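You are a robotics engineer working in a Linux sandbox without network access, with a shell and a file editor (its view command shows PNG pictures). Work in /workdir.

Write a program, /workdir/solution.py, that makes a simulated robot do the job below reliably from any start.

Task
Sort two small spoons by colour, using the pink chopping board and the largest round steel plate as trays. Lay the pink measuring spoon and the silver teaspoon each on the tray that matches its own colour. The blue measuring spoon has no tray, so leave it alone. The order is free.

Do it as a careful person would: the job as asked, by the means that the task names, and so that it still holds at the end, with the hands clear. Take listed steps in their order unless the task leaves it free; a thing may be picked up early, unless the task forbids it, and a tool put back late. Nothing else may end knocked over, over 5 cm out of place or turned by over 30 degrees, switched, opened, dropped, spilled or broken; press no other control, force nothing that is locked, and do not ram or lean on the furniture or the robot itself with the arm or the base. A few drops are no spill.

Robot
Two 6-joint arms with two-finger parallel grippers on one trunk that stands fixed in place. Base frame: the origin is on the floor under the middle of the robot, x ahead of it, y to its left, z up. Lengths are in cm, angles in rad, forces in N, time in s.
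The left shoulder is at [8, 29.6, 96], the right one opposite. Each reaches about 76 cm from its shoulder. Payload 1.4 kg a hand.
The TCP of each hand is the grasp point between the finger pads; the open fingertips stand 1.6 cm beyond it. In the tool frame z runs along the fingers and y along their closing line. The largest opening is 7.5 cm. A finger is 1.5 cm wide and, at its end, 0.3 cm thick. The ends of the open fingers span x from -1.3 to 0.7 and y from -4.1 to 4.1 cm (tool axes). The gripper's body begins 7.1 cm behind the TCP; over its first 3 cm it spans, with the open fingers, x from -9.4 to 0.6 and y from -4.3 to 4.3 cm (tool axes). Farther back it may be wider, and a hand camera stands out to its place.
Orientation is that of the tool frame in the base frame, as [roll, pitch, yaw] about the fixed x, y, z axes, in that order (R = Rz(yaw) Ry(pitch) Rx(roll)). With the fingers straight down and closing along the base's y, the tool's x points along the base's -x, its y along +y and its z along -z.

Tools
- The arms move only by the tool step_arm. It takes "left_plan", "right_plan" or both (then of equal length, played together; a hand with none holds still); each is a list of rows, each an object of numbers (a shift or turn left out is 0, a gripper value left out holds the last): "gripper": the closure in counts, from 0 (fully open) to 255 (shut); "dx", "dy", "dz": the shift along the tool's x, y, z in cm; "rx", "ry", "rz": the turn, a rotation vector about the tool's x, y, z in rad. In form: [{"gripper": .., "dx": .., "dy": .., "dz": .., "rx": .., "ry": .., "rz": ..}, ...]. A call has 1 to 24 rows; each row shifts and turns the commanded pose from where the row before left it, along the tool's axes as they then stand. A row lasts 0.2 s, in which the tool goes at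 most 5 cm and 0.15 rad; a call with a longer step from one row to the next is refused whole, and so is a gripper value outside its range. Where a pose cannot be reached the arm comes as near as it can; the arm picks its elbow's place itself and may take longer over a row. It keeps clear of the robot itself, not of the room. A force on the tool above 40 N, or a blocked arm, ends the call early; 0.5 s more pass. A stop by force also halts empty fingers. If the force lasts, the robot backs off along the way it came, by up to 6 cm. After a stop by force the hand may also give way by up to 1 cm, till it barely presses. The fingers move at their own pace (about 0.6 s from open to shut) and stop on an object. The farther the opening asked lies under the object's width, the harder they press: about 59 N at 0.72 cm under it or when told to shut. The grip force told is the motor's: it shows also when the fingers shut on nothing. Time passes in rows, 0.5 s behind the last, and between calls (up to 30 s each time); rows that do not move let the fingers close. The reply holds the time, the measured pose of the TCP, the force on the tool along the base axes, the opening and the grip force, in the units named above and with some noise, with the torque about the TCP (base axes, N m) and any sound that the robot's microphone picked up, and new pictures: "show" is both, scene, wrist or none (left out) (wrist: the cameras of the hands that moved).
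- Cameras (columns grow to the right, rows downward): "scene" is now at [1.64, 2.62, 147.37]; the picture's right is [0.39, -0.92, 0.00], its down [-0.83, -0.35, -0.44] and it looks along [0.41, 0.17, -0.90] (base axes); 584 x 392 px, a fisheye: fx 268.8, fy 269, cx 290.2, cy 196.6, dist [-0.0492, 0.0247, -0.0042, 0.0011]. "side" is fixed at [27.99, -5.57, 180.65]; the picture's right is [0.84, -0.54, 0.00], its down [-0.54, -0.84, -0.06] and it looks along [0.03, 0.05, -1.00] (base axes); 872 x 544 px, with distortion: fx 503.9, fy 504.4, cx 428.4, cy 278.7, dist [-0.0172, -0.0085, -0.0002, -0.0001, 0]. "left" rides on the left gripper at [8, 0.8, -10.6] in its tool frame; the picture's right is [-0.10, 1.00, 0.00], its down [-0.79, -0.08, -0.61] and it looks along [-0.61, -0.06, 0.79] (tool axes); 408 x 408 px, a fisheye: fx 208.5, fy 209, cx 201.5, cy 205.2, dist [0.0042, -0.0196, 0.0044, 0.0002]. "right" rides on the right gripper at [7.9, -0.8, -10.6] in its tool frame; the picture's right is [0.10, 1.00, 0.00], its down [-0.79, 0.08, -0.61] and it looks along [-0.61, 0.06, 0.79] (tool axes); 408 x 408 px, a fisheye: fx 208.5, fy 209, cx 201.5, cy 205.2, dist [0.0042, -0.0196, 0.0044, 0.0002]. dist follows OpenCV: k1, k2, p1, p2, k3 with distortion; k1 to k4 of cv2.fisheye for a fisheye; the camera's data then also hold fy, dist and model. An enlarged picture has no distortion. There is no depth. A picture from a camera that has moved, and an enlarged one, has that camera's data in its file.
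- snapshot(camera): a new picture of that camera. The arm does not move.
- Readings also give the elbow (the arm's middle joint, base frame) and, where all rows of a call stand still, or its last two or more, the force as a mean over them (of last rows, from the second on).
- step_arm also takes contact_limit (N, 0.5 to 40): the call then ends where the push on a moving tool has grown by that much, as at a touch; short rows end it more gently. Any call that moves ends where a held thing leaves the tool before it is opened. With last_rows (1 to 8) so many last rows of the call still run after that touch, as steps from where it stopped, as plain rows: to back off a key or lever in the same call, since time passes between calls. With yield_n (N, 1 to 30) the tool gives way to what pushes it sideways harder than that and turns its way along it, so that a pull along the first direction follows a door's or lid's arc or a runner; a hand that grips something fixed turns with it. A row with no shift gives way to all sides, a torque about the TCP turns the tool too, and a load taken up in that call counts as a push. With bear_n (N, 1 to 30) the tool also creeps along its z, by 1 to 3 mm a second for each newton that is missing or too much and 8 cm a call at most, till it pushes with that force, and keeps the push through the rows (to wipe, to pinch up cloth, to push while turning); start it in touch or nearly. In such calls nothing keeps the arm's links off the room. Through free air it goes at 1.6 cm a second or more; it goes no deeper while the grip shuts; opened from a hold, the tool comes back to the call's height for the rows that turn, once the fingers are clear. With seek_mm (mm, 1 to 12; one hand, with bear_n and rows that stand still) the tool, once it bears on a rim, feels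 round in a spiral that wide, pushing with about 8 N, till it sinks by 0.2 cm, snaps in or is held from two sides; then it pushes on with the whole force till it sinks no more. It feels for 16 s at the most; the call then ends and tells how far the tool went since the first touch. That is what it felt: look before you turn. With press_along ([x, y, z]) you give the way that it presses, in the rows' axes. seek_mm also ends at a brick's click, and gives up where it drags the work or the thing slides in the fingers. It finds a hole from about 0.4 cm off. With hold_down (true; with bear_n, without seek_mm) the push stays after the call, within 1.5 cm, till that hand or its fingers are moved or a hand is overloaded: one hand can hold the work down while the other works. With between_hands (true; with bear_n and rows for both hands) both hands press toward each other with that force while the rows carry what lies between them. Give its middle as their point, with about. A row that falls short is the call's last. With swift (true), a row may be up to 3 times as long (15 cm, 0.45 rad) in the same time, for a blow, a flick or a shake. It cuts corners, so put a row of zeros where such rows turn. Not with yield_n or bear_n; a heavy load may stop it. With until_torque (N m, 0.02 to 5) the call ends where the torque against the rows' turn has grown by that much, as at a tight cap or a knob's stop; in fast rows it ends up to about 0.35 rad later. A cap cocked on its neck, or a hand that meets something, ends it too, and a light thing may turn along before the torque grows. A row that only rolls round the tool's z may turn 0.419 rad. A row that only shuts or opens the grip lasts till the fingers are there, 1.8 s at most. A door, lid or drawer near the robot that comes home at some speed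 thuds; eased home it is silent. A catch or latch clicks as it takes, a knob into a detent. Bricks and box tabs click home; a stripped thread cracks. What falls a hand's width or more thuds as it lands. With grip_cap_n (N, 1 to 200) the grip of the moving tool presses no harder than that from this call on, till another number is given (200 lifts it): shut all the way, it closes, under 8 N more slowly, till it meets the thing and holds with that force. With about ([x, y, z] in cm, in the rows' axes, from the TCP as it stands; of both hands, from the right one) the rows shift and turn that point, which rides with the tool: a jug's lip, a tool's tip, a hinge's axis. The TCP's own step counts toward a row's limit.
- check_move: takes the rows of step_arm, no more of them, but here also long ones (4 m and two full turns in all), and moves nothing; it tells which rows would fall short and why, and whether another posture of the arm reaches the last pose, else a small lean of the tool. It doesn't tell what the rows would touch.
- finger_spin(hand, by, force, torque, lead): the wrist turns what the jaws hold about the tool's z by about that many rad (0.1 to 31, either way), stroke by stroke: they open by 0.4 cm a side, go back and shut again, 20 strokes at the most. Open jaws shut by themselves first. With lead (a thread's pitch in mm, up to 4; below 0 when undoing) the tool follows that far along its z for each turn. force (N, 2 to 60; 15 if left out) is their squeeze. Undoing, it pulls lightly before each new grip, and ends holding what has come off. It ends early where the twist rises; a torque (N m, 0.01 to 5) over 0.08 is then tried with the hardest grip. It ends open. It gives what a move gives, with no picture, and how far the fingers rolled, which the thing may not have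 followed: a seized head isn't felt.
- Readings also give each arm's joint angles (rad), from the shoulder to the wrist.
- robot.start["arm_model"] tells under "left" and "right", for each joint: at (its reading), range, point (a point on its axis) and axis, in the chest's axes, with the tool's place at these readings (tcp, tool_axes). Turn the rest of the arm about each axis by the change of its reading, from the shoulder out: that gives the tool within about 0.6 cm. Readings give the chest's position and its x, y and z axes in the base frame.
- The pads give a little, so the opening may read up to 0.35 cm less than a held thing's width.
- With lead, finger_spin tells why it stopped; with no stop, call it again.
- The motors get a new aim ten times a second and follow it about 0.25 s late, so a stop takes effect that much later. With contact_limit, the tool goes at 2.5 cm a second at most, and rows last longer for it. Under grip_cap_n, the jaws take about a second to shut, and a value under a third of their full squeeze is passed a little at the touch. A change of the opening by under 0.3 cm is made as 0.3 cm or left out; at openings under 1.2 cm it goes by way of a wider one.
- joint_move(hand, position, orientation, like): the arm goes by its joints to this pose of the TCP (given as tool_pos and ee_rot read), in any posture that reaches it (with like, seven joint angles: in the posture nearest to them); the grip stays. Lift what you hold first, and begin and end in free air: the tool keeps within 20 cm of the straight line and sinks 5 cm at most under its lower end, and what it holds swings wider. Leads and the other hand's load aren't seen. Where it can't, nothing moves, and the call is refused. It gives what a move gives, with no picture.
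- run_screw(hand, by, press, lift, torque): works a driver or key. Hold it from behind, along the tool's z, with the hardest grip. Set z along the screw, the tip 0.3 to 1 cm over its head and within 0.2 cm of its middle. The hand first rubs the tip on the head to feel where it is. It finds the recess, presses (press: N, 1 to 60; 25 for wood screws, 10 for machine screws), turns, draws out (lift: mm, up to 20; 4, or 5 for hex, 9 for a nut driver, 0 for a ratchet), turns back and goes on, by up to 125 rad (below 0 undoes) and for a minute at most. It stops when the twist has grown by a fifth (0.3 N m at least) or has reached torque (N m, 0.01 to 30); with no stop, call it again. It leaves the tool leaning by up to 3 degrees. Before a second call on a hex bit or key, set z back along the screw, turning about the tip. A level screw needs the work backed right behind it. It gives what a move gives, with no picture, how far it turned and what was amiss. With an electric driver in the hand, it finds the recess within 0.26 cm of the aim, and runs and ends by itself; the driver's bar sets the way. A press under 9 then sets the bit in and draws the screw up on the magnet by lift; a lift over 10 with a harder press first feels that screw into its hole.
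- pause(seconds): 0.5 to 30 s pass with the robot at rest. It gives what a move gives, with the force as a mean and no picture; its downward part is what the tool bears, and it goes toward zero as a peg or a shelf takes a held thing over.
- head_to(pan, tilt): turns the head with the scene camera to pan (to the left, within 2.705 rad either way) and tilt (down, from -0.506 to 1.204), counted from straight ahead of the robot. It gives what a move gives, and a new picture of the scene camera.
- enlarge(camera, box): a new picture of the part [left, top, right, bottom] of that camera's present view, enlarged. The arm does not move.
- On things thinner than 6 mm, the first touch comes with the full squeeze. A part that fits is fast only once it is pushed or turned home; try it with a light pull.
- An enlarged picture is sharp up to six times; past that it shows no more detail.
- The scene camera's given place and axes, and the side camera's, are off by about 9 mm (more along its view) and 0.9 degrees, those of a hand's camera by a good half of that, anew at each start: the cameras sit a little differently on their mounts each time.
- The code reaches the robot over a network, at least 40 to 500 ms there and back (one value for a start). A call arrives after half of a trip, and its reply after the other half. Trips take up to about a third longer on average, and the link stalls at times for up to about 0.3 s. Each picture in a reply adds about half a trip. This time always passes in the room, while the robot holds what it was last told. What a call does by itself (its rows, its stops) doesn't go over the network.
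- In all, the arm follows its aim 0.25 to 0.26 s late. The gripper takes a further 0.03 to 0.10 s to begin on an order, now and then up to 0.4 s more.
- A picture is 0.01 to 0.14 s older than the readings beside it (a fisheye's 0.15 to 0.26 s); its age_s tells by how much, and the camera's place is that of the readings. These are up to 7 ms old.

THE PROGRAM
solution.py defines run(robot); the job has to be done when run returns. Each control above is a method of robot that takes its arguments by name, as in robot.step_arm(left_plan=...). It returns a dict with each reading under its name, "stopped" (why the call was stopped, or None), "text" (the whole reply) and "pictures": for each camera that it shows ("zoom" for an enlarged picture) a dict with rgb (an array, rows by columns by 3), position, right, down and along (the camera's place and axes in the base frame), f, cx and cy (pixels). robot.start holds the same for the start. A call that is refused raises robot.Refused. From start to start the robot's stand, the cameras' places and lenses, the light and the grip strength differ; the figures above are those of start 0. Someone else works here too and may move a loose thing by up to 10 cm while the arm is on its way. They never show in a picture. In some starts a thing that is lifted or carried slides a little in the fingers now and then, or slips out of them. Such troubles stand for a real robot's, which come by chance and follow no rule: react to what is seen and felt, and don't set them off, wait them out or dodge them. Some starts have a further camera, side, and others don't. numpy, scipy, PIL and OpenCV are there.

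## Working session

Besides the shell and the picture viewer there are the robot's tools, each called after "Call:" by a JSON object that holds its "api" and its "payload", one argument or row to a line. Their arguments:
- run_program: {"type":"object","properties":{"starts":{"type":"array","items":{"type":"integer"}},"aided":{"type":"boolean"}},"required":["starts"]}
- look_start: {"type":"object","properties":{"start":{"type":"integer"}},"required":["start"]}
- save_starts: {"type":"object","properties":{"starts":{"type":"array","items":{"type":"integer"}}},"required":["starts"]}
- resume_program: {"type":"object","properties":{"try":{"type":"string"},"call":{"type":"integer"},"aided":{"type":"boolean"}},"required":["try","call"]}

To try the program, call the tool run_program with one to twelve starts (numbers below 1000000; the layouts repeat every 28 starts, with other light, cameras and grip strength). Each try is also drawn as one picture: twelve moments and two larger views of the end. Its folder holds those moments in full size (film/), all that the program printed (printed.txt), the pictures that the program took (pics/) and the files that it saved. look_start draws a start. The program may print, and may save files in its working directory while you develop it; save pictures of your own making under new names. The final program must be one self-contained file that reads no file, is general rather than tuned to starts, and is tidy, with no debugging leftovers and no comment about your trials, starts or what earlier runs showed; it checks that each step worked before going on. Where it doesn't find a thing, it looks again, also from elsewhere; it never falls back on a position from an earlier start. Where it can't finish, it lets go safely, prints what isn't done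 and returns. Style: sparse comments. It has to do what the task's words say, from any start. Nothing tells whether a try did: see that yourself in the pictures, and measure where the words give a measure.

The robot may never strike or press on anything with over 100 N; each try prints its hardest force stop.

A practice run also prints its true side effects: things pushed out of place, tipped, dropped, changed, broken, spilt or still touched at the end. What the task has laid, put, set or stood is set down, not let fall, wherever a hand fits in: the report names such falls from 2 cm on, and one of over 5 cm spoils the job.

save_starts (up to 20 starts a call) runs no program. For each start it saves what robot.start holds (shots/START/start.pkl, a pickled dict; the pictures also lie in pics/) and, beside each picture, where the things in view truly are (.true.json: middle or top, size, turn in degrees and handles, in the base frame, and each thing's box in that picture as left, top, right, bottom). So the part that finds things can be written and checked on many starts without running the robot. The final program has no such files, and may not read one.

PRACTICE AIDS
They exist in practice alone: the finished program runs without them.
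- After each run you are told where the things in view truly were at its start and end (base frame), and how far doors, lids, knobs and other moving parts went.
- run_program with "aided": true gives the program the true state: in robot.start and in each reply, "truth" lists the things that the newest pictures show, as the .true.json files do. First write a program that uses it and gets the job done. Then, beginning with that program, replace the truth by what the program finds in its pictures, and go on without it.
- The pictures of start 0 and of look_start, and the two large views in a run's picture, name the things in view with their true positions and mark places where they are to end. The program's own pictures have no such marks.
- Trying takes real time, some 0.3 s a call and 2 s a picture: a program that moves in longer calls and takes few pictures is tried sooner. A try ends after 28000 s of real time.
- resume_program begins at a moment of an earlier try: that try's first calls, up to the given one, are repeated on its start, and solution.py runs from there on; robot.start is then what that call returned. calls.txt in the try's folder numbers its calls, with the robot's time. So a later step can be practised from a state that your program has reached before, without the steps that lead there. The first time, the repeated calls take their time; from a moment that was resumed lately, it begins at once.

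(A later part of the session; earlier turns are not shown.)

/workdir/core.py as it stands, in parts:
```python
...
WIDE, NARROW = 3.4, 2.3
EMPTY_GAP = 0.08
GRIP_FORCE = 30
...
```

Call:
{"api": "run_program", "payload": {
  "starts": [308020,56003,7060,6024,5005,5018,5001,6035],
  "aided": true
}}

```text
start 308020: the program ran to its end; ended at 212 s after 125 calls; force stops 0; side effects: none; picture: runs/024_start308020/film.png
truly, at the start (base frame, cm): measuring spoon middle [40.6, -2.9, 77.2], turned -45.0 degrees; chopping board middle [59.4, 16.3, 76.6], turned -45.0 degrees; teaspoon middle [57.3, 14.1, 77.9], turned -45.0 degrees; large steel plate middle [35.4, -2.8, 77.2], turned -45.0 degrees; measuring spoon middle [50.7, -22.5, 76.6], turned -45.0 degrees; small spoon middle [61.3, -19.3, 82.3], turned -134.0 degrees; long spoon middle [63.2, -21.9, 88.0], turned -151.0 degrees; small spoon middle [64.1, -16.1, 81.4], turned 45.0 degrees; long spoon middle [65.0, -22.3, 86.1], turned -116.0 degrees; long spoon middle [66.5, -17.4, 88.0], turned 73.0 degrees; long spoon middle [65.4, -24.0, 88.0], turned -163.0 degrees; cutlery caddy middle [66.6, -21.4, 83.4], turned -45.0 degrees; long spoon middle [67.4, -25.3, 87.0], turned -118.0 degrees; drink stirrer middle [69.5, -19.8, 89.8], turned 56.0 degrees; drink stirrer middle [69.2, -27.1, 88.4], turned -136.0 degrees; long spoon middle [70.2, -21.9, 87.4], turned 16.0 degrees
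truly, at the end (base frame, cm): measuring spoon middle [57.1, 15.1, 78.1], turned -45.0 degrees; chopping board middle [59.4, 16.3, 76.6], turned -45.0 degrees; teaspoon middle [34.0, -4.0, 77.1], turned -61.0 degrees; large steel plate middle [35.4, -2.8, 77.2], turned -45.0 degrees; measuring spoon middle [50.7, -22.5, 76.6], turned -45.0 degrees
truly, parts that move: mixer safety pin slides from 0 (shut) to 4 (open) mm: -0 at the start, -0 to -0 on the way, -0 at the end; mixer drive coupling turns from 0 (shut) to 360 (open) degrees: 0 at the start, 0 to 0 on the way, 0 at the end
Done: both spoons lie on their trays.

start 56003: the program ran to its end; ended at 176 s after 127 calls; force stops 0; side effects: none; picture: runs/024_start56003/film.png
truly, at the start (base frame, cm): measuring spoon middle [37.1, 0.7, 77.2], turned -45.0 degrees; chopping board middle [55.9, 19.8, 76.6], turned -45.0 degrees; teaspoon middle [53.7, 17.7, 77.9], turned -45.0 degrees; large steel plate middle [31.8, 0.7, 77.2], turned -45.0 degrees; measuring spoon middle [47.2, -18.9, 76.6], turned -45.0 degrees; small spoon middle [57.8, -15.7, 82.3], turned -134.0 degrees; long spoon middle [59.7, -18.4, 88.0], turned -151.0 degrees; small spoon middle [60.6, -12.5, 81.4], turned 45.0 degrees; long spoon middle [63.0, -13.9, 88.0], turned 73.0 degrees; long spoon middle [61.5, -18.7, 86.1], turned -116.0 degrees; long spoon middle [61.9, -20.4, 88.0], turned -163.0 degrees; cutlery caddy middle [63.1, -17.8, 83.4], turned -45.0 degrees; drink stirrer middle [66.0, -16.3, 89.8], turned 56.0 degrees; long spoon middle [63.9, -21.8, 87.0], turned -118.0 degrees; drink stirrer middle [65.7, -23.6, 88.4], turned -136.0 degrees; long spoon middle [66.7, -18.4, 87.4],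 turned 16.0 degrees
truly, at the end (base frame, cm): measuring spoon middle [57.2, 18.6, 78.1], turned -43.0 degrees; chopping board middle [55.9, 19.8, 76.6], turned -45.0 degrees; teaspoon middle [31.9, -1.3, 77.1], turned -61.0 degrees; large steel plate middle [32.4, 0.7, 77.2], turned -45.0 degrees; measuring spoon middle [47.2, -18.9, 76.6], turned -45.0 degrees
truly, parts that move: mixer safety pin slides from 0 (shut) to 4 (open) mm: -0 at the start, -0 to -0 on the way, -0 at the end; mixer drive coupling turns from 0 (shut) to 360 (open) degrees: 0 at the start, 0 to 0 on the way, 0 at the end
Done: both spoons lie on their trays.

start 7060: the program ran to its end; ended at 178 s after 124 calls; force stops 0; side effects: none; picture: runs/024_start7060/film.png
truly, at the start (base frame, cm): measuring spoon middle [44.2, 0.7, 77.2], turned -45.0 degrees; chopping board middle [62.9, 19.8, 76.6], turned -45.0 degrees; teaspoon middle [60.8, 17.7, 77.9], turned -45.0 degrees; large steel plate middle [38.9, 0.7, 77.2], turned -45.0 degrees; measuring spoon middle [54.3, -18.9, 76.6], turned -45.0 degrees
truly, at the end (base frame, cm): measuring spoon middle [56.1, 11.9, 78.0], turned -44.0 degrees; chopping board middle [63.0, 19.9, 76.6], turned -45.0 degrees; teaspoon middle [38.7, -1.2, 77.1], turned -62.0 degrees; large steel plate middle [39.3, 0.8, 77.2], turned -45.0 degrees
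truly, parts that move: mixer drive coupling turns from 0 (shut) to 360 (open) degrees: 0 at the start, 0 to 0 on the way, 0 at the end
Done: both spoons lie on their trays.

start 6024: the program ran to its end; ended at 226 s after 127 calls; force stops 0; side effects: none; picture: runs/024_start6024/film.png
truly, at the start (base frame, cm): measuring spoon middle [44.2, 0.7, 77.2], turned -45.0 degrees; chopping board middle [62.9, 19.8, 76.6], turned -45.0 degrees; teaspoon middle [60.8, 17.7, 77.9], turned -45.0 degrees; large steel plate middle [38.9, 0.7, 77.2], turned -45.0 degrees; measuring spoon middle [54.3, -18.9, 76.6], turned -45.0 degrees; small spoon middle [64.9, -15.7, 82.3], turned -134.0 degrees; long spoon middle [66.7, -18.4, 88.0], turned -151.0 degrees; small spoon middle [67.7, -12.5, 81.4], turned 45.0 degrees; long spoon middle [68.5, -18.7, 86.1], turned -116.0 degrees; long spoon middle [70.0, -13.9, 88.0], turned 73.0 degrees; long spoon middle [68.9, -20.4, 88.0], turned -163.0 degrees; cutlery caddy middle [70.1, -17.8, 83.4], turned -45.0 degrees; long spoon middle [71.0, -21.8, 87.0], turned -118.0 degrees; drink stirrer middle [73.1, -16.3, 89.8], turned 56.0 degrees; drink stirrer middle [72.7, -23.6, 88.4], turned -136.0 degrees; long spoon middle [72.7, -24.3, 88.0], turned -97.0 degrees
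truly, at the end (base frame, cm): measuring spoon middle [56.7, 15.5, 78.1], turned -43.0 degrees; chopping board middle [62.9, 19.8, 76.6], turned -45.0 degrees; teaspoon middle [38.5, -1.1, 77.1], turned -53.0 degrees; large steel plate middle [39.4, 1.0, 77.2], turned -46.0 degrees
Done: both spoons lie on their trays.

start 5005: the program ran to its end; ended at 223 s after 128 calls; force stops 0; side effects: none; picture: runs/024_start5005/film.png
truly, at the start (base frame, cm): measuring spoon middle [40.6, -2.9, 77.2], turned -45.0 degrees; chopping board middle [59.4, 16.3, 76.6], turned -45.0 degrees; teaspoon middle [57.3, 14.2, 77.9], turned -45.0 degrees; large steel plate middle [35.4, -2.8, 77.2], turned -45.0 degrees; measuring spoon middle [50.7, -22.4, 76.6], turned -45.0 degrees; long spoon middle [63.2, -21.9, 88.0], turned -151.0 degrees; long spoon middle [65.4, -23.9, 88.0], turned -163.0 degrees; long spoon middle [65.0, -22.2, 86.1], turned -116.0 degrees; long spoon middle [67.4, -25.3, 87.0], turned -118.0 degrees; drink stirrer middle [69.2, -27.1, 88.4], turned -136.0 degrees; small spoon middle [61.3, -19.3, 82.3], turned -134.0 degrees
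truly, at the end (base frame, cm): measuring spoon middle [59.1, 16.8, 78.1], turned -45.0 degrees; chopping board middle [59.4, 16.3, 76.6], turned -45.0 degrees; teaspoon middle [33.4, -4.0, 77.1], turned -58.0 degrees; large steel plate middle [35.3, -3.2, 77.2], turned -44.0 degrees; measuring spoon middle [50.7, -22.4, 76.6], turned -45.0 degrees
truly, parts that move: mixer safety pin slides from 0 (shut) to 4 (open) mm: -0 at the start, -0 to -0 on the way, -0 at the end; mixer drive coupling turns from 0 (shut) to 360 (open) degrees: 0 at the start, 0 to 0 on the way, 0 at the end
Done: both spoons lie on their trays.

start 5018: the program ran to its end; ended at 277 s after 158 calls; force stops 0; side effects: none; picture: runs/024_start5018/film.png
truly, at the start (base frame, cm): measuring spoon middle [37.1, 0.7, 77.2], turned -45.0 degrees; chopping board middle [55.9, 19.8, 76.6], turned -45.0 degrees; teaspoon middle [53.7, 17.7, 77.9], turned -45.0 degrees; large steel plate middle [31.8, 0.7, 77.2], turned -45.0 degrees; measuring spoon middle [47.2, -18.9, 76.6], turned -45.0 degrees; small spoon middle [57.8, -15.7, 82.3], turned -134.0 degrees; long spoon middle [59.7, -18.4, 88.0], turned -151.0 degrees; small spoon middle [60.6, -12.5, 81.4], turned 45.0 degrees; long spoon middle [63.0, -13.9, 88.0], turned 73.0 degrees; long spoon middle [61.5, -18.7, 86.1], turned -116.0 degrees; long spoon middle [61.9, -20.4, 88.0], turned -163.0 degrees; cutlery caddy middle [63.1, -17.8, 83.4], turned -45.0 degrees; long spoon middle [63.9, -21.7, 87.0], turned -118.0 degrees; drink stirrer middle [66.0, -16.3, 89.8], turned 56.0 degrees; drink stirrer middle [65.7, -23.5, 88.4], turned -136.0 degrees; long spoon middle [66.7, -18.3, 87.4], turned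 16.0 degrees
truly, at the end (base frame, cm): measuring spoon middle [55.6, 19.5, 78.1], turned -45.0 degrees; chopping board middle [55.8, 19.8, 76.6], turned -45.0 degrees; teaspoon middle [29.6, -1.2, 77.1], turned -52.0 degrees; large steel plate middle [32.0, 0.2, 77.2], turned -47.0 degrees; measuring spoon middle [47.2, -18.9, 76.6], turned -45.0 degrees; long spoon middle [59.7, -18.4, 88.0], turned -151.0 degrees; long spoon middle [61.9, -20.4, 88.0], turned -163.0 degrees
truly, parts that move: mixer safety pin slides from 0 (shut) to 4 (open) mm: -0 at the start, -0 to -0 on the way, -0 at the end; mixer drive coupling turns from 0 (shut) to 360 (open) degrees: 0 at the start, 0 to 0 on the way, 0 at the end
Looking again: the teaspoon slipped out of the fingers.
Done: both spoons lie on their trays.

start 5001: the program ran to its end; ended at 167 s after 124 calls; force stops 0; side effects: none; picture: runs/024_start5001/film.png
truly, at the start (base frame, cm): measuring spoon middle [40.6, -2.9, 77.2], turned -45.0 degrees; chopping board middle [59.4, 16.3, 76.6], turned -45.0 degrees; teaspoon middle [57.3, 14.2, 77.9], turned -45.0 degrees; large steel plate middle [35.4, -2.8, 77.2], turned -45.0 degrees; measuring spoon middle [50.7, -22.4, 76.6], turned -45.0 degrees; long spoon middle [63.2, -21.9, 88.0], turned -151.0 degrees; long spoon middle [65.4, -23.9, 88.0], turned -163.0 degrees; long spoon middle [65.0, -22.2, 86.1], turned -116.0 degrees; long spoon middle [67.4, -25.3, 87.0], turned -118.0 degrees; drink stirrer middle [69.2, -27.1, 88.4], turned -136.0 degrees; small spoon middle [61.3, -19.3, 82.3], turned -134.0 degrees; long spoon middle [69.2, -27.8, 88.0], turned -97.0 degrees
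truly, at the end (base frame, cm): measuring spoon middle [56.9, 14.8, 78.1], turned -45.0 degrees; chopping board middle [59.4, 16.3, 76.6], turned -45.0 degrees; teaspoon middle [33.7, -4.4, 77.1], turned -61.0 degrees; large steel plate middle [35.9, -2.9, 77.2], turned -46.0 degrees; measuring spoon middle [50.7, -22.4, 76.6], turned -45.0 degrees; long spoon middle [63.2, -21.9, 88.0], turned -151.0 degrees
truly, parts that move: mixer safety pin slides from 0 (shut) to 4 (open) mm: -0 at the start, -0 to -0 on the way, -0 at the end; mixer drive coupling turns from 0 (shut) to 360 (open) degrees: 0 at the start, 0 to 0 on the way, 0 at the end
Done: both spoons lie on their trays.

start 6035: the program ran to its end; ended at 271 s after 171 calls; force stops 0; side effects: none; picture: runs/024_start6035/film.png
truly, at the start (base frame, cm): measuring spoon middle [40.6, -2.9, 77.2], turned -45.0 degrees; chopping board middle [59.4, 16.3, 76.6], turned -45.0 degrees; teaspoon middle [57.3, 14.1, 77.9], turned -45.0 degrees; large steel plate middle [35.4, -2.8, 77.2], turned -45.0 degrees; measuring spoon middle [50.7, -22.5, 76.6], turned -45.0 degrees; long spoon middle [63.2, -21.9, 88.0], turned -151.0 degrees; small spoon middle [61.3, -19.3, 82.3], turned -134.0 degrees; long spoon middle [65.0, -22.3, 86.1], turned -116.0 degrees; long spoon middle [65.4, -24.0, 88.0], turned -163.0 degrees; long spoon middle [66.5, -17.4, 88.0], turned 73.0 degrees; small spoon middle [64.1, -16.1, 81.4], turned 45.0 degrees; long spoon middle [67.4, -25.3, 87.0], turned -118.0 degrees; cutlery caddy middle [66.6, -21.4, 83.4], turned -45.0 degrees; drink stirrer middle [69.5, -19.8, 89.8], turned 56.0 degrees; drink stirrer middle [69.2, -27.1, 88.4],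 turned -136.0 degrees; long spoon middle [69.2, -27.8, 88.0], turned -97.0 degrees
truly, at the end (base frame, cm): measuring spoon middle [58.1, 17.8, 78.1], turned -43.0 degrees; chopping board middle [59.4, 16.3, 76.6], turned -45.0 degrees; teaspoon middle [33.4, -1.8, 77.1], turned -51.0 degrees; large steel plate middle [35.3, -2.9, 77.2], turned -43.0 degrees; measuring spoon middle [50.7, -22.5, 76.6], turned -45.0 degrees
truly, parts that move: mixer safety pin slides from 0 (shut) to 4 (open) mm: -0 at the start, -0 to -0 on the way, -0 at the end; mixer drive coupling turns from 0 (shut) to 360 (open) degrees: 0 at the start, 0 to 0 on the way, 0 at the end
Looking again: a move with a spoon in hand did not end as planned.
Done: both spoons lie on their trays.
```

```bash
cd /workdir && cp core.py solution.py && for r in runs/024_*; do echo "== $r"; grep -E " mount |^ *[0-9.]+ board \(" $r/trace.txt | sed -n 3,4p | cut -c1-110; grep -E " (track|spoon) " $r/trace.txt | awk '{printf "%s/%s %s  ", substr($3,1,1), substr($4,1,1), $8} END{print ""}'; grep -E " track " $r/trace.txt | awk '{printf "%s %s %s ", $9,$10,$11} END{print ""}'; grep -B1 -m1 "track tea.*" $r/trace.txt >/dev/null; grep -m1 -E "l 7 " $r/trace.txt | cut -c1-90; done; grep -B6 -A3 "did not end" runs/024_start6035/trace.txt | cut -c1-190
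```

```text
== runs/024_start308020
  22.8 mount [-1.01 -0.12  1.36]
  24.3 board (59.3 16.1 133) err(0.1 -0.2 178) z 76.81 [-1.32 -0.57  0.  ] 0.0s
t/z 4.08  p/z 4.04  t/h 4.35  t/h 4.68  t/h 4.44  t/z 3.69  p/z 3.99  p/h 4.12  p/h 4.30  p/h 4.05  t/z 3.81  p/z 4.27  
err(0.1 -0.1 -1) err(0.1 -0.1 -2) err(-0.1 -0.0 -1) err(-0.2 0.0 -3) err(-0.2 -0.0 -2) err(-0.4 -0.1 -3) 
  51.5    #28 l 7 [56.96 14.49 77.19] F [3.6, -0.8, 1.9] gap 0.53 31.4  
== runs/024_start5001
  17.8 mount [ 0.77 -0.2   0.22]
  18.8 board (59.2 16.3 133) err(-0.2 -0.1 178) z 76.45 [ 0.18 -2.99  0.  ] 0.0s
t/z 3.87  p/z 3.81  t/h 3.96  t/h 4.40  t/h 4.60  t/z 3.47  p/z 3.69  p/h 4.08  p/h 4.24  p/h 4.08  t/z 3.58  p/z 4.15  
err(-0.3 0.1 -2) err(-0.3 0.3 -2) err(-0.6 0.3 -2) err(-1.0 0.9 -3) err(-1.0 1.0 -3) err(-0.9 1.1 -3) 
  39.6    #27 l 7 [56.86 14.99 76.86] F [2.8, 0.2, 3.4] gap 0.54 30.9  
== runs/024_start5005
  21.7 mount [ 0.9  -0.28 -0.59]
  23.3 board (59.5 16.8 137) err(-0.3 0.5 -178) z 76.91 [ 2.29 -0.29  0.  ] 0.0s
t/z 3.89  p/z 3.20  t/h 4.18  t/h 4.61  t/h 4.55  t/h 4.35  t/z 3.22  p/z 3.18  p/h 3.48  p/h 3.65  p/h 3.28  t/z 3.40  p/z 4.20  
err(-0.0 -0.1 3) err(-0.0 -0.2 2) err(-0.0 -0.2 2) err(-0.3 -0.2 3) err(-0.2 -0.3 -0) err(-0.2 -0.3 0) err(-0.4 -0.4 -0) 
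  55.0    #29 l 7 [56.59 14.42 77.29] F [4.3, -2.0, 3.6] gap 0.56 32.0  
== runs/024_start5018
  22.3 mount [ 0.76 -0.27 -0.14]
  23.9 board (55.8 20.1 135) err(-0.3 0.1 -180) z 76.36 [ 2.28 -3.6   0.  ] 0.0s
t/z 3.62  p/z 3.79  t/h 3.97  t/h 4.42  t/h 4.37  t/z 3.98  p/z 3.72  t/h 3.45  t/h 2.05  t/h 3.75  t/h 4.04  t/h 3.63  t/z 3.53  p/z 3.62  p/h 3.30  p/h 3.74  p/h 3.81  t/z 3.44  p/z 4.11  
err(-0.2 0.0 1) err(-0.1 0.1 1) err(-0.6 0.0 1) err(-0.6 0.4 2) err(-0.7 0.7 -0) err(-0.6 0.5 0) err(-0.4 0.6 0) err(-0.4 0.5 -1) err(-1.4 0.8 -2) err(-1.1 0.9 -2) err(-1.0 0.8 -1) 
   6.4    #3 l 7 [23.74 43.89 97.77] F [0.0, -2.7, 0.5] gap 7.49 0.0  
== runs/024_start56003
  18.2 mount [ 1.   -0.79 -1.09]
  19.2 board (55.7 19.6 133) err(-0.0 -0.2 178) z 76.58 [-2.43 -1.1   0.  ] 0.0s
t/z 4.06  p/z 4.03  t/h 4.20  t/h 3.54  t/h 3.94  t/h 4.23  t/h 4.01  t/z 3.75  p/z 4.00  p/h 4.11  p/h 4.31  p/h 3.77  t/z 3.82  p/z 4.25  
err(0.1 -0.0 -1) err(0.3 -0.0 -2) err(-0.1 -0.0 -2) err(-0.0 -0.2 -2) err(-0.2 -0.2 -2) err(-0.0 0.4 -2) err(-0.2 0.4 -2) err(-0.5 0.4 -3) 
  46.2    #30 l 7 [60.66 21.5  76.85] F [4.0, 0.1, 0.8] gap 0.57 32.9  
== runs/024_start6024
  22.8 mount [-0.06  0.25  0.69]
  24.4 board (62.7 19.4 133) err(0.2 -0.4 178) z 76.89 [-2.65 -1.08  0.  ] 0.0s
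t/z 3.63  p/z 3.54  t/h 3.98  t/h 2.40  t/h 3.74  t/h 3.97  t/h 3.07  t/z 3.70  p/z 3.55  p/h 4.22  p/h 4.29  p/h 4.19  t/z 3.71  p/z 4.06  
err(0.1 -0.2 -2) err(-0.1 -0.7 -5) err(0.2 -0.2 -3) err(0.0 -0.2 -3) err(-0.2 -0.2 -4) err(0.3 0.1 -3) err(-0.1 0.0 -5) err(-0.2 0.1 -4) 
   6.4    #3 l 7 [23.93 43.81 98.07] F [-1.8, -3.2, -3.0] gap 7.51 0.0  
== runs/024_start6035
  22.0 mount [ 1.26  0.21 -0.97]
  23.3 board (59.3 16.3 135) err(-0.1 -0.0 180) z 77.26 [1.27 0.64 0.  ] 0.0s
t/z 3.54  p/z 3.86  t/h 4.46  t/h 4.56  t/h 4.54  L/a a  t/z 4.23  p/z 3.84  t/h 4.01  t/h 4.55  t/h 4.19  t/z 3.73  p/z 3.87  p/h 4.18  p/h 4.41  p/h 4.03  t/z 3.74  p/z 4.10  
err(-0.2 -0.2 -0) err(-0.1 -0.2 -1) err(-0.3 -0.1 -0) err(-0.2 -0.4 0) err(-0.3 -0.5 -1) err(-0.3 -0.4 -0) err(-0.1 -0.9 -2) err(-0.2 -0.8 -2) err(-0.3 -0.7 -3) 
   6.8    #4 l 7 [23.87 44.36 97.93] F [-0.7, -2.7, -0.9] gap 7.5 0.1  
== runs/024_start7060
  17.9 mount [ 0.46 -0.23 -0.2 ]
  19.0 board (62.7 19.6 133) err(0.1 -0.3 178) z 76.90 [-2.3  -1.24  0.  ] 0.0s
t/z 3.65  p/z 3.97  t/h 4.03  t/h 4.26  t/h 3.45  t/z 3.42  p/z 3.89  p/h 4.14  p/h 4.31  p/h 3.99  t/z 3.50  p/z 4.05  
err(-0.0 -0.2 -1) err(0.0 -0.1 -2) err(-0.1 -0.2 -1) err(0.0 0.1 -3) err(-0.1 0.0 -4) err(-0.4 0.0 -3) 
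  42.3    #27 l 7 [60.41 18.35 77.  ] F [5.0, -0.4, 3.4] gap 0.55 30.9  
  51.8    #30 l 2 [55.9  14.8  80.69] F [7.8, -1.9, -1.5] gap 0.57 31.4  
  51.8 CROSSING
  51.8   cross [(np.complex128(48.3+9.3j), 26), (np.complex128(40.3+4j), 26)]
  53.6    #31 l 4 [53.94 13.74 80.96] F [-5.2, 2.1, -1.7] gap 0.57 31.2  
  55.5    #32 l 4 [52.36 12.35 81.19] F [-0.7, 0.1, 0.2] gap 0.08 0.1 stopped in row 4 (left hand): the held thing left the tool; the commanded pose is now the measured one 
  56.9    #33 l 3 [52.36 12.36 81.19] F [0.7, 1.2, 0.0] gap 0.08 0.1  
  56.9 >> Looking again: a move with a spoon in hand did not end as planned.
  56.9 WITHDRAW
  56.9 CARRY
  56.9 CROSSING
```

```bash
cd /workdir && cat runs/0*/trace.txt | grep -oE "gap -?0\.[0-3][0-9]? [0-9.]+" | awk '{g=$2; f=($3<2)?"<2":($3<10)?"2-10":($3<20)?"10-20":">20"; c[sprintf("%.2f",int(g*25+0.5)/25)" "f]++} END{for(k in c)print k,c[k]}' | sort -n | tr '\n' ';'; echo; grep -hE "gap -?0\.(0[0-9]?|1[0-9]?) ([2-9]|[1-9][0-9])\." runs/0*/trace.txt | cut -c1-150 | head -20; grep -hE "gap 0\.([2-9][0-9]?) ([0-9])\." runs/01*/trace.txt runs/02*/trace.txt| cut -c1-150 | head
```

```text
0.00 10-20 10;0.00 2-10 4;0.00 <2 20;0.00 >20 97;0.04 <2 6;0.08 <2 42;0.16 >20 1;0.20 >20 87;0.24 >20 55;0.28 >20 29;0.32 >20 98;0.36 >20 22;
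 118.7    #87 l 5 [52.46 14.53 80.25] F [-0.2, 0.1, 1.0] gap 0.0 41.4 stopped in row 5 (left hand): the held thing left the tool; the commanded pose i
 119.8    #88 l 3 [49.87 15.34 85.91] F [6.6, -1.7, -0.3] gap 0.0 41.8  
 121.3    #89 l 4 [49.8  15.34 98.42] F [-6.9, 2.9, -2.9] gap 0.0 41.9  
 123.9    #90 l 10 [24.33 44.26 98.12] F [2.0, 0.0, -1.0] gap 0.0 41.9  
 462.9    #265 l 3 [42.3   6.39 80.58] F [0.4, 0.6, -0.7] gap 0.0 41.9 stopped in row 3 (left hand): the held thing left the tool; the commanded pose 
 464.5    #266 l 3 [40.    7.84 86.07] F [6.5, -2.7, 0.2] gap 0.0 41.9  
 466.2    #267 l 4 [39.91  7.98 97.78] F [-3.4, 2.1, -3.5] gap 0.0 42.1  
 470.4    #268 l 16 [23.64 43.39 98.  ] F [1.1, -2.6, 0.1] gap 0.0 41.4  
 575.0    #318 l 3 [55.46 13.58 80.96] F [1.5, -0.7, -0.8] gap 0.0 36.5 stopped in row 3 (left hand): the held thing left the tool; the commanded pose
 576.6    #319 l 3 [53.03 14.42 86.44] F [11.3, -2.7, 1.2] gap 0.0 36.2  
 579.9    #320 l 12 [23.89 43.91 97.39] F [0.8, -2.9, -3.9] gap 0.0 36.2  
 588.8    #323 l 1 [23.89 43.95 97.44] F [0.3, -1.8, -1.7] gap 0.0 36.3  
  51.0    #28 l 3 [56.73 14.15 81.18] F [-0.1, 0.6, -0.5] gap 0.0 43.6 stopped in row 3 (left hand): the held thing left the tool; the commanded pose 
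  52.6    #29 l 3 [53.94 14.94 86.66] F [12.2, -2.9, 0.8] gap 0.0 44.0  
  55.6    #30 l 11 [24.15 44.03 97.55] F [1.8, 0.2, -1.4] gap 0.0 44.3  
 140.4    #92 l 2 [46.51  7.15 80.91] F [0.0, -0.5, -0.1] gap 0.0 31.7 stopped in row 2 (left hand): the held thing left the tool; the commanded pose 
 141.7    #93 l 3 [44.11  8.47 86.69] F [5.1, -1.8, 0.2] gap 0.0 32.0  
 143.1    #94 l 4 [44.16  8.54 98.66] F [-4.8, 2.0, -1.7] gap 0.0 32.1  
 146.8    #95 l 15 [24.08 44.03 98.13] F [-1.5, -2.0, -2.0] gap 0.0 31.7  
 223.7    #143 l 7 [44.21 -3.34 78.65] F [3.8, -2.9, 2.6] gap 0.0 40.9  
 247.4    #151 l 3 [34.84  3.85 81.04] F [0.2, -0.6, 0.7] gap 0.99 0.0  
 197.4    #126 l 3 [36.48 -0.91 81.99] F [0.5, -0.1, 0.6] gap 0.99 0.1  
 340.1    #158 l 3 [41.35  2.31 77.54] F [0.4, -0.2, 1.1] gap 0.99 0.1  
 399.4    #195 l 3 [40.4   2.25 80.83] F [-0.5, 1.2, 0.2] gap 0.99 0.1  
 381.6    #228 l 3 [45.6   9.12 80.54] F [-1.1, 0.8, -0.6] gap 0.99 0.0  
 243.3    #150 l 3 [42.39 -1.59 81.29] F [-1.4, 1.0, 0.2] gap 0.99 0.0  
 296.6    #182 l 3 [40.23  1.87 80.83] F [-0.1, -0.2, -0.4] gap 0.99 0.0  
```

```bash
cd /workdir && cat runs/0*/trace.txt | grep -oE "gap 0\.(0[6-9]|1[0-9]?) [0-9.]+" | awk '{print $2, ($3<5)?"slack":"squeezing"}' | sort | uniq -c | tr '\n' ';'; sed -i 's/^EMPTY_GAP = 0.08/EMPTY_GAP = 0.13/' core.py && cp core.py solution.py && cp core.py core_v6.py && python -c "import solution" && grep -n "EMPTY_GAP =" solution.py
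```

```text
     12 0.06 slack;     10 0.07 slack;     17 0.08 slack;      3 0.09 slack;      1 0.17 squeezing;     36 0.18 squeezing;      4 0.19 squeezing;54:EMPTY_GAP = 0.13
```

Call:
{"api": "run_program", "payload": {
  "starts": [400022,412345,423456,434567,445678,456789,467890,478901,489012,490123,501234,512346]
}}

```text
start 400022: the program ran to its end; ended at 211 s after 126 calls; force stops 0; side effects: none; picture: runs/025_start400022/film.png
truly, at the start (base frame, cm): measuring spoon middle [44.2, 0.7, 77.2], turned -45.0 degrees; chopping board middle [62.9, 19.8, 76.6], turned -45.0 degrees; teaspoon middle [60.8, 17.7, 77.9], turned -45.0 degrees; large steel plate middle [38.9, 0.7, 77.2], turned -45.0 degrees; measuring spoon middle [54.3, -18.9, 76.6], turned -45.0 degrees; small spoon middle [64.9, -15.7, 82.3], turned -134.0 degrees; long spoon middle [66.7, -18.4, 88.0], turned -151.0 degrees; small spoon middle [67.7, -12.5, 81.4], turned 45.0 degrees; long spoon middle [68.5, -18.7, 86.1], turned -116.0 degrees; long spoon middle [70.0, -13.9, 88.0], turned 73.0 degrees; long spoon middle [68.9, -20.4, 88.0], turned -163.0 degrees; cutlery caddy middle [70.2, -17.8, 83.4], turned -45.0 degrees; long spoon middle [71.0, -21.7, 87.0], turned -118.0 degrees; drink stirrer middle [73.1, -16.2, 89.8], turned 56.0 degrees; drink stirrer middle [72.7, -23.5, 88.4], turned -136.0 degrees; long spoon middle [73.8, -18.3, 87.4], turned 16.0 degrees
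truly, at the end (base frame, cm): measuring spoon middle [57.4, 14.7, 78.1], turned -43.0 degrees; chopping board middle [62.9, 19.8, 76.6], turned -45.0 degrees; teaspoon middle [38.2, -0.7, 77.1], turned -62.0 degrees; large steel plate middle [40.0, 0.8, 77.2], turned -46.0 degrees
truly, parts that move: mixer rotor turns from 0 (shut) to 360 (open) degrees: 0 at the start, 0 to 0 on the way, 0 at the end
Done: both spoons lie on their trays.

start 412345: the program ran to its end; ended at 172 s after 125 calls; force stops 0; side effects: none; picture: runs/025_start412345/film.png
truly, at the start (base frame, cm): measuring spoon middle [40.6, -2.9, 77.2], turned -45.0 degrees; chopping board middle [59.4, 16.3, 76.6], turned -45.0 degrees; teaspoon middle [57.3, 14.2, 77.9], turned -45.0 degrees; large steel plate middle [35.4, -2.8, 77.2], turned -45.0 degrees; measuring spoon middle [50.7, -22.4, 76.6], turned -45.0 degrees; small spoon middle [61.3, -19.3, 82.3], turned -134.0 degrees; long spoon middle [63.2, -21.9, 88.0], turned -151.0 degrees; small spoon middle [64.1, -16.0, 81.4], turned 45.0 degrees; long spoon middle [66.5, -17.4, 88.0], turned 73.0 degrees; long spoon middle [65.0, -22.2, 86.1], turned -116.0 degrees; long spoon middle [65.4, -23.9, 88.0], turned -163.0 degrees; cutlery caddy middle [66.6, -21.3, 83.4], turned -45.0 degrees; drink stirrer middle [69.5, -19.8, 89.8], turned 56.0 degrees; long spoon middle [67.4, -25.3, 87.0], turned -118.0 degrees; drink stirrer middle [69.2, -27.1, 88.4], turned -136.0 degrees; long spoon middle [70.3, -21.9, 87.4], turned 16.0 degrees
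truly, at the end (base frame, cm): measuring spoon middle [57.5, 15.3, 78.1], turned -46.0 degrees; chopping board middle [59.4, 16.3, 76.6], turned -45.0 degrees; teaspoon middle [33.7, -3.8, 77.1], turned -60.0 degrees; large steel plate middle [36.2, -3.0, 77.2], turned -46.0 degrees; measuring spoon middle [50.7, -22.4, 76.6], turned -45.0 degrees; long spoon middle [63.2, -21.9, 88.0], turned -151.0 degrees
truly, parts that move: mixer rotor turns from 0 (shut) to 360 (open) degrees: 0 at the start, 0 to 0 on the way, 0 at the end
Done: both spoons lie on their trays.

start 423456: the program ran to its end; ended at 207 s after 129 calls; force stops 0; side effects: none; picture: runs/025_start423456/film.png
truly, at the start (base frame, cm): measuring spoon middle [44.2, 0.7, 77.2], turned -45.0 degrees; chopping board middle [62.9, 19.8, 76.6], turned -45.0 degrees; teaspoon middle [60.8, 17.7, 77.9], turned -45.0 degrees; large steel plate middle [38.9, 0.7, 77.2], turned -45.0 degrees; measuring spoon middle [54.3, -18.9, 76.6], turned -45.0 degrees; small spoon middle [64.9, -15.7, 82.3], turned -134.0 degrees; long spoon middle [66.7, -18.4, 88.0], turned -151.0 degrees; long spoon middle [68.5, -18.7, 86.1], turned -116.0 degrees; small spoon middle [67.7, -12.5, 81.4], turned 45.0 degrees; long spoon middle [68.9, -20.4, 88.0], turned -163.0 degrees; long spoon middle [70.0, -13.9, 88.0], turned 73.0 degrees; cutlery caddy middle [70.1, -17.8, 83.4], turned -45.0 degrees; long spoon middle [71.0, -21.8, 87.0], turned -118.0 degrees; drink stirrer middle [73.1, -16.3, 89.8], turned 56.0 degrees; drink stirrer middle [72.7, -23.6, 88.4], turned -136.0 degrees; long spoon middle [72.7, -24.3, 88.0], turned -97.0 degrees
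truly, at the end (base frame, cm): measuring spoon middle [55.2, 11.0, 78.1], turned -31.0 degrees; chopping board middle [62.9, 19.8, 76.6], turned -45.0 degrees; teaspoon middle [38.6, -0.2, 77.1], turned -63.0 degrees; large steel plate middle [39.3, 0.6, 77.2], turned -46.0 degrees
truly, parts that move: mixer safety pin slides from 0 (shut) to 4 (open) mm: -0 at the start, -0 to -0 on the way, -0 at the end; mixer drive coupling turns from 0 (shut) to 360 (open) degrees: 0 at the start, 0 to 0 on the way, 0 at the end
Done: both spoons lie on their trays.

start 434567: the program ran to its end; ended at 265 s after 189 calls; force stops 0; side effects: none; picture: runs/025_start434567/film.png
truly, at the start (base frame, cm): measuring spoon middle [44.2, 0.7, 77.2], turned -45.0 degrees; chopping board middle [62.9, 19.8, 76.6], turned -45.0 degrees; teaspoon middle [60.8, 17.7, 77.9], turned -45.0 degrees; large steel plate middle [38.9, 0.7, 77.2], turned -45.0 degrees; measuring spoon middle [54.3, -18.9, 76.6], turned -45.0 degrees; small spoon middle [64.9, -15.7, 82.3], turned -134.0 degrees; long spoon middle [66.7, -18.4, 88.0], turned -151.0 degrees; long spoon middle [68.5, -18.7, 86.1], turned -116.0 degrees; long spoon middle [70.0, -13.9, 88.0], turned 73.0 degrees; long spoon middle [68.9, -20.4, 88.0], turned -163.0 degrees; cutlery caddy middle [70.2, -17.8, 83.4], turned -45.0 degrees; long spoon middle [71.0, -21.7, 87.0], turned -118.0 degrees; drink stirrer middle [73.1, -16.2, 89.8], turned 56.0 degrees; drink stirrer middle [72.7, -23.5, 88.4], turned -136.0 degrees; long spoon middle [73.8, -18.3, 87.4], turned 16.0 degrees; long spoon middle [72.8, -24.2, 88.0], turned -97.0 degrees
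truly, at the end (base frame, cm): measuring spoon middle [58.2, 16.3, 78.1], turned -26.0 degrees; chopping board middle [63.0, 19.8, 76.6], turned -45.0 degrees; teaspoon middle [37.3, -1.2, 77.1], turned -36.0 degrees; large steel plate middle [39.3, 0.9, 77.2], turned -45.0 degrees
truly, parts that move: mixer safety pin slides from 0 (shut) to 4 (open) mm: -0 at the start, -0 to -0 on the way, -0 at the end; mixer drive coupling turns from 0 (shut) to 360 (open) degrees: 0 at the start, 0 to 0 on the way, 0 at the end
Looking again: the teaspoon slipped out of the fingers.
Looking again: the teaspoon slipped out of the fingers.
Done: both spoons lie on their trays.

start 445678: the program ran to its end; ended at 218 s after 125 calls; force stops 0; side effects: none; picture: runs/025_start445678/film.png
truly, at the start (base frame, cm): measuring spoon middle [40.6, -2.9, 77.2], turned -45.0 degrees; chopping board middle [59.4, 16.3, 76.6], turned -45.0 degrees; teaspoon middle [57.3, 14.2, 77.9], turned -45.0 degrees; large steel plate middle [35.4, -2.8, 77.2], turned -45.0 degrees; measuring spoon middle [50.7, -22.4, 76.6], turned -45.0 degrees; small spoon middle [61.3, -19.3, 82.3], turned -134.0 degrees; long spoon middle [63.2, -21.9, 88.0], turned -151.0 degrees; small spoon middle [64.1, -16.0, 81.4], turned 45.0 degrees; long spoon middle [65.0, -22.2, 86.1], turned -116.0 degrees; long spoon middle [65.4, -23.9, 88.0], turned -163.0 degrees; long spoon middle [66.5, -17.4, 88.0], turned 73.0 degrees; cutlery caddy middle [66.6, -21.3, 83.4], turned -45.0 degrees; long spoon middle [67.4, -25.3, 87.0], turned -118.0 degrees; drink stirrer middle [69.5, -19.8, 89.8], turned 56.0 degrees; drink stirrer middle [69.2, -27.1, 88.4], turned -136.0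 degrees; long spoon middle [69.2, -27.8, 88.0], turned -97.0 degrees
truly, at the end (base frame, cm): measuring spoon middle [59.6, 16.2, 78.1], turned -42.0 degrees; chopping board middle [59.4, 16.3, 76.6], turned -45.0 degrees; teaspoon middle [34.6, -5.0, 77.1], turned -46.0 degrees; large steel plate middle [35.2, -3.5, 77.2], turned -45.0 degrees; measuring spoon middle [50.7, -22.4, 76.6], turned -45.0 degrees; long spoon middle [63.2, -21.9, 88.0], turned -151.0 degrees
truly, parts that move: mixer rotor turns from 0 (shut) to 360 (open) degrees: 0 at the start, 0 to 0 on the way, 0 at the end
Done: both spoons lie on their trays.

start 456789: the program ran to its end; ended at 220 s after 125 calls; force stops 0; side effects: none; picture: runs/025_start456789/film.png
truly, at the start (base frame, cm): measuring spoon middle [40.6, -2.9, 77.2], turned -45.0 degrees; chopping board middle [59.4, 16.3, 76.6], turned -45.0 degrees; teaspoon middle [57.3, 14.1, 77.9], turned -45.0 degrees; large steel plate middle [35.4, -2.8, 77.2], turned -45.0 degrees; measuring spoon middle [50.7, -22.5, 76.6], turned -45.0 degrees; long spoon middle [63.2, -21.9, 88.0], turned -151.0 degrees; small spoon middle [61.3, -19.3, 82.3], turned -134.0 degrees; long spoon middle [66.5, -17.4, 88.0], turned 73.0 degrees; long spoon middle [65.4, -24.0, 88.0], turned -163.0 degrees; long spoon middle [65.0, -22.3, 86.1], turned -116.0 degrees; small spoon middle [64.1, -16.1, 81.4], turned 45.0 degrees
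truly, at the end (base frame, cm): measuring spoon middle [58.7, 17.3, 78.1], turned -41.0 degrees; chopping board middle [59.4, 16.3, 76.6], turned -45.0 degrees; teaspoon middle [34.0, -5.8, 77.1], turned -49.0 degrees; large steel plate middle [35.2, -3.2, 77.2], turned -45.0 degrees; measuring spoon middle [50.7, -22.5, 76.6], turned -45.0 degrees; long spoon middle [63.2, -21.9, 88.0], turned -151.0 degrees
truly, parts that move: mixer safety pin slides from 0 (shut) to 4 (open) mm: -0 at the start, -0 to -0 on the way, -0 at the end; mixer drive coupling turns from 0 (shut) to 360 (open) degrees: 0 at the start, 0 to 0 on the way, 0 at the end
Done: both spoons lie on their trays.

start 467890: the program ran to its end; ended at 224 s after 154 calls; force stops 0; side effects: none; picture: runs/025_start467890/film.png
truly, at the start (base frame, cm): measuring spoon middle [44.2, 0.7, 77.2], turned -45.0 degrees; chopping board middle [62.9, 19.8, 76.6], turned -45.0 degrees; teaspoon middle [60.8, 17.7, 77.9], turned -45.0 degrees; large steel plate middle [38.9, 0.7, 77.2], turned -45.0 degrees; measuring spoon middle [54.3, -18.9, 76.6], turned -45.0 degrees; small spoon middle [64.9, -15.7, 82.3], turned -134.0 degrees; long spoon middle [66.7, -18.4, 88.0], turned -151.0 degrees; small spoon middle [67.7, -12.5, 81.4], turned 45.0 degrees; long spoon middle [68.5, -18.7, 86.1], turned -116.0 degrees; long spoon middle [68.9, -20.4, 88.0], turned -163.0 degrees; long spoon middle [70.0, -13.9, 88.0], turned 73.0 degrees; cutlery caddy middle [70.1, -17.8, 83.4], turned -45.0 degrees; long spoon middle [71.0, -21.8, 87.0], turned -118.0 degrees; drink stirrer middle [73.1, -16.3, 89.8], turned 56.0 degrees; drink stirrer middle [72.7, -23.6, 88.4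], turned -136.0 degrees; long spoon middle [72.7, -24.3, 88.0], turned -97.0 degrees
truly, at the end (base frame, cm): measuring spoon middle [57.8, 14.5, 78.1], turned -36.0 degrees; chopping board middle [62.9, 19.8, 76.6], turned -45.0 degrees; teaspoon middle [36.9, -1.9, 77.1], turned -43.0 degrees; large steel plate middle [38.7, 0.8, 77.2], turned -42.0 degrees
truly, parts that move: mixer safety pin slides from 0 (shut) to 4 (open) mm: -0 at the start, -0 to -0 on the way, -0 at the end; mixer drive coupling turns from 0 (shut) to 360 (open) degrees: 0 at the start, 0 to 0 on the way, 0 at the end
Looking again: the teaspoon slipped out of the fingers.
Done: both spoons lie on their trays.

start 478901: the program ran to its end; ended at 213 s after 126 calls; force stops 0; side effects: none; picture: runs/025_start478901/film.png
truly, at the start (base frame, cm): measuring spoon middle [40.6, -2.9, 77.2], turned -45.0 degrees; chopping board middle [59.4, 16.3, 76.6], turned -45.0 degrees; teaspoon middle [57.3, 14.2, 77.9], turned -45.0 degrees; large steel plate middle [35.4, -2.8, 77.2], turned -45.0 degrees; measuring spoon middle [50.7, -22.4, 76.6], turned -45.0 degrees; long spoon middle [63.2, -21.9, 88.0], turned -151.0 degrees; small spoon middle [61.3, -19.3, 82.3], turned -134.0 degrees; long spoon middle [66.5, -17.4, 88.0], turned 73.0 degrees; long spoon middle [65.0, -22.2, 86.1], turned -116.0 degrees; small spoon middle [64.1, -16.0, 81.4], turned 45.0 degrees; long spoon middle [65.4, -23.9, 88.0], turned -163.0 degrees
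truly, at the end (base frame, cm): measuring spoon middle [55.6, 12.3, 78.1], turned -44.0 degrees; chopping board middle [59.4, 16.3, 76.6], turned -45.0 degrees; teaspoon middle [34.8, -4.9, 77.1], turned -62.0 degrees; large steel plate middle [36.2, -3.0, 77.2], turned -46.0 degrees; measuring spoon middle [50.7, -22.4, 76.6], turned -45.0 degrees; long spoon middle [63.2, -21.9, 88.0], turned -151.0 degrees
Done: both spoons lie on their trays.

start 489012: the program ran to its end; ended at 334 s after 221 calls; force stops 0; side effects: none; picture: runs/025_start489012/film.png
truly, at the start (base frame, cm): measuring spoon middle [40.6, -2.9, 77.2], turned -45.0 degrees; chopping board middle [59.4, 16.3, 76.6], turned -45.0 degrees; teaspoon middle [57.3, 14.2, 77.9], turned -45.0 degrees; large steel plate middle [35.4, -2.8, 77.2], turned -45.0 degrees; measuring spoon middle [50.7, -22.4, 76.6], turned -45.0 degrees; small spoon middle [61.3, -19.3, 82.3], turned -134.0 degrees; long spoon middle [63.2, -21.9, 88.0], turned -151.0 degrees; small spoon middle [64.1, -16.0, 81.4], turned 45.0 degrees; long spoon middle [66.5, -17.4, 88.0], turned 73.0 degrees; long spoon middle [65.0, -22.2, 86.1], turned -116.0 degrees; long spoon middle [65.4, -23.9, 88.0], turned -163.0 degrees; cutlery caddy middle [66.6, -21.3, 83.4], turned -45.0 degrees; drink stirrer middle [69.5, -19.8, 89.8], turned 56.0 degrees; long spoon middle [67.4, -25.3, 87.0], turned -118.0 degrees; drink stirrer middle [69.2, -27.1, 88.4], turned -136.0 degrees; long spoon middle [70.3, -21.9, 87.4], turned 16.0 degrees
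truly, at the end (base frame, cm): measuring spoon middle [55.3, 16.8, 78.1], turned 57.0 degrees; chopping board middle [59.4, 16.3, 76.6], turned -45.0 degrees; teaspoon middle [35.0, -3.3, 77.1], turned -48.0 degrees; large steel plate middle [35.8, -2.7, 77.2], turned -44.0 degrees; measuring spoon middle [50.7, -22.4, 76.6], turned -45.0 degrees
truly, parts that move: mixer safety pin slides from 0 (shut) to 4 (open) mm: -0 at the start, -0 to -0 on the way, -0 at the end; mixer drive coupling turns from 0 (shut) to 360 (open) degrees: 0 at the start, 0 to 0 on the way, 0 at the end; mixer rotor turns from 0 (shut) to 360 (open) degrees: 0 at the start, 0 to 0 on the way, 0 at the end
Looking again: the teaspoon slipped out of the fingers.
Looking again: the pink measuring spoon slipped out of the fingers.
Looking again: a move with a spoon in hand did not end as planned.
Done: both spoons lie on their trays.

start 490123: the program ran to its end; ended at 193 s after 123 calls; force stops 0; side effects: none; picture: runs/025_start490123/film.png
truly, at the start (base frame, cm): measuring spoon middle [40.6, -2.9, 77.2], turned -45.0 degrees; chopping board middle [59.4, 16.3, 76.6], turned -45.0 degrees; teaspoon middle [57.3, 14.1, 77.9], turned -45.0 degrees; large steel plate middle [35.4, -2.8, 77.2], turned -45.0 degrees; measuring spoon middle [50.7, -22.5, 76.6], turned -45.0 degrees; small spoon middle [61.3, -19.3, 82.3], turned -134.0 degrees; long spoon middle [63.2, -21.9, 88.0], turned -151.0 degrees; small spoon middle [64.1, -16.1, 81.4], turned 45.0 degrees; long spoon middle [66.5, -17.4, 88.0], turned 73.0 degrees; long spoon middle [65.0, -22.3, 86.1], turned -116.0 degrees; long spoon middle [65.4, -24.0, 88.0], turned -163.0 degrees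; cutlery caddy middle [66.6, -21.4, 83.4], turned -45.0 degrees; long spoon middle [67.4, -25.3, 87.0], turned -118.0 degrees; drink stirrer middle [69.5, -19.8, 89.8], turned 56.0 degrees; drink stirrer middle [69.2, -27.1, 88.4], turned -136.0 degrees; long spoon middle [70.2, -21.9, 87.4], turned 16.0 degrees
truly, at the end (base frame, cm): measuring spoon middle [56.8, 13.7, 78.1], turned -43.0 degrees; chopping board middle [59.4, 16.3, 76.6], turned -45.0 degrees; teaspoon middle [34.4, -4.1, 77.1], turned -60.0 degrees; large steel plate middle [35.3, -3.0, 77.2], turned -44.0 degrees; measuring spoon middle [50.7, -22.5, 76.6], turned -45.0 degrees
Done: both spoons lie on their trays.

start 501234: the program ran to its end; ended at 232 s after 153 calls; force stops 0; side effects: none; picture: runs/025_start501234/film.png
truly, at the start (base frame, cm): measuring spoon middle [37.1, 0.7, 77.2], turned -45.0 degrees; chopping board middle [55.9, 19.8, 76.6], turned -45.0 degrees; teaspoon middle [53.7, 17.7, 77.9], turned -45.0 degrees; large steel plate middle [31.8, 0.7, 77.2], turned -45.0 degrees; measuring spoon middle [47.2, -18.9, 76.6], turned -45.0 degrees; small spoon middle [57.8, -15.7, 82.3], turned -134.0 degrees; long spoon middle [59.7, -18.4, 88.0], turned -151.0 degrees; long spoon middle [61.5, -18.7, 86.1], turned -116.0 degrees; small spoon middle [60.6, -12.5, 81.4], turned 45.0 degrees; long spoon middle [63.0, -13.9, 88.0], turned 73.0 degrees; long spoon middle [61.9, -20.4, 88.0], turned -163.0 degrees; long spoon middle [63.9, -21.7, 87.0], turned -118.0 degrees; cutlery caddy middle [63.1, -17.8, 83.4], turned -45.0 degrees; drink stirrer middle [66.0, -16.3, 89.8], turned 56.0 degrees; drink stirrer middle [65.7, -23.5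, 88.4], turned -136.0 degrees; long spoon middle [65.7, -24.2, 88.0], turned -97.0 degrees
truly, at the end (base frame, cm): measuring spoon middle [57.0, 20.7, 78.1], turned -28.0 degrees; chopping board middle [55.9, 19.8, 76.6], turned -45.0 degrees; teaspoon middle [31.2, -1.6, 77.1], turned -42.0 degrees; large steel plate middle [32.3, 0.4, 77.2], turned -46.0 degrees; measuring spoon middle [47.2, -18.9, 76.6], turned -45.0 degrees; long spoon middle [59.7, -18.4, 88.0], turned -151.0 degrees; long spoon middle [61.9, -20.4, 88.0], turned -163.0 degrees
truly, parts that move: mixer safety pin slides from 0 (shut) to 4 (open) mm: -0 at the start, -0 to -0 on the way, -0 at the end; mixer drive coupling turns from 0 (shut) to 360 (open) degrees: 0 at the start, 0 to 0 on the way, 0 at the end
Looking again: the teaspoon slipped out of the fingers.
Done: both spoons lie on their trays.

start 512346: the program ran to its end; ended at 204 s after 127 calls; force stops 0; side effects: none; picture: runs/025_start512346/film.png
truly, at the start (base frame, cm): measuring spoon middle [40.6, -2.9, 77.2], turned -45.0 degrees; chopping board middle [59.4, 16.3, 76.6], turned -45.0 degrees; teaspoon middle [57.3, 14.2, 77.9], turned -45.0 degrees; large steel plate middle [35.4, -2.8, 77.2], turned -45.0 degrees; measuring spoon middle [50.7, -22.4, 76.6], turned -45.0 degrees; long spoon middle [63.2, -21.9, 88.0], turned -151.0 degrees; small spoon middle [61.3, -19.3, 82.3], turned -134.0 degrees; long spoon middle [66.5, -17.4, 88.0], turned 73.0 degrees; long spoon middle [65.0, -22.2, 86.1], turned -116.0 degrees; small spoon middle [64.1, -16.0, 81.4], turned 45.0 degrees; long spoon middle [65.4, -23.9, 88.0], turned -163.0 degrees
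truly, at the end (base frame, cm): measuring spoon middle [59.0, 16.8, 78.1], turned -43.0 degrees; chopping board middle [59.4, 16.3, 76.6], turned -45.0 degrees; teaspoon middle [33.5, -4.6, 77.1], turned -61.0 degrees; large steel plate middle [35.0, -3.1, 77.2], turned -44.0 degrees; measuring spoon middle [50.7, -22.4, 76.6], turned -45.0 degrees; long spoon middle [63.2, -21.9, 88.0], turned -151.0 degrees
truly, parts that move: mixer rotor turns from 0 (shut) to 360 (open) degrees: 0 at the start, 0 to 0 on the way, 0 at the end
Done: both spoons lie on their trays.
```

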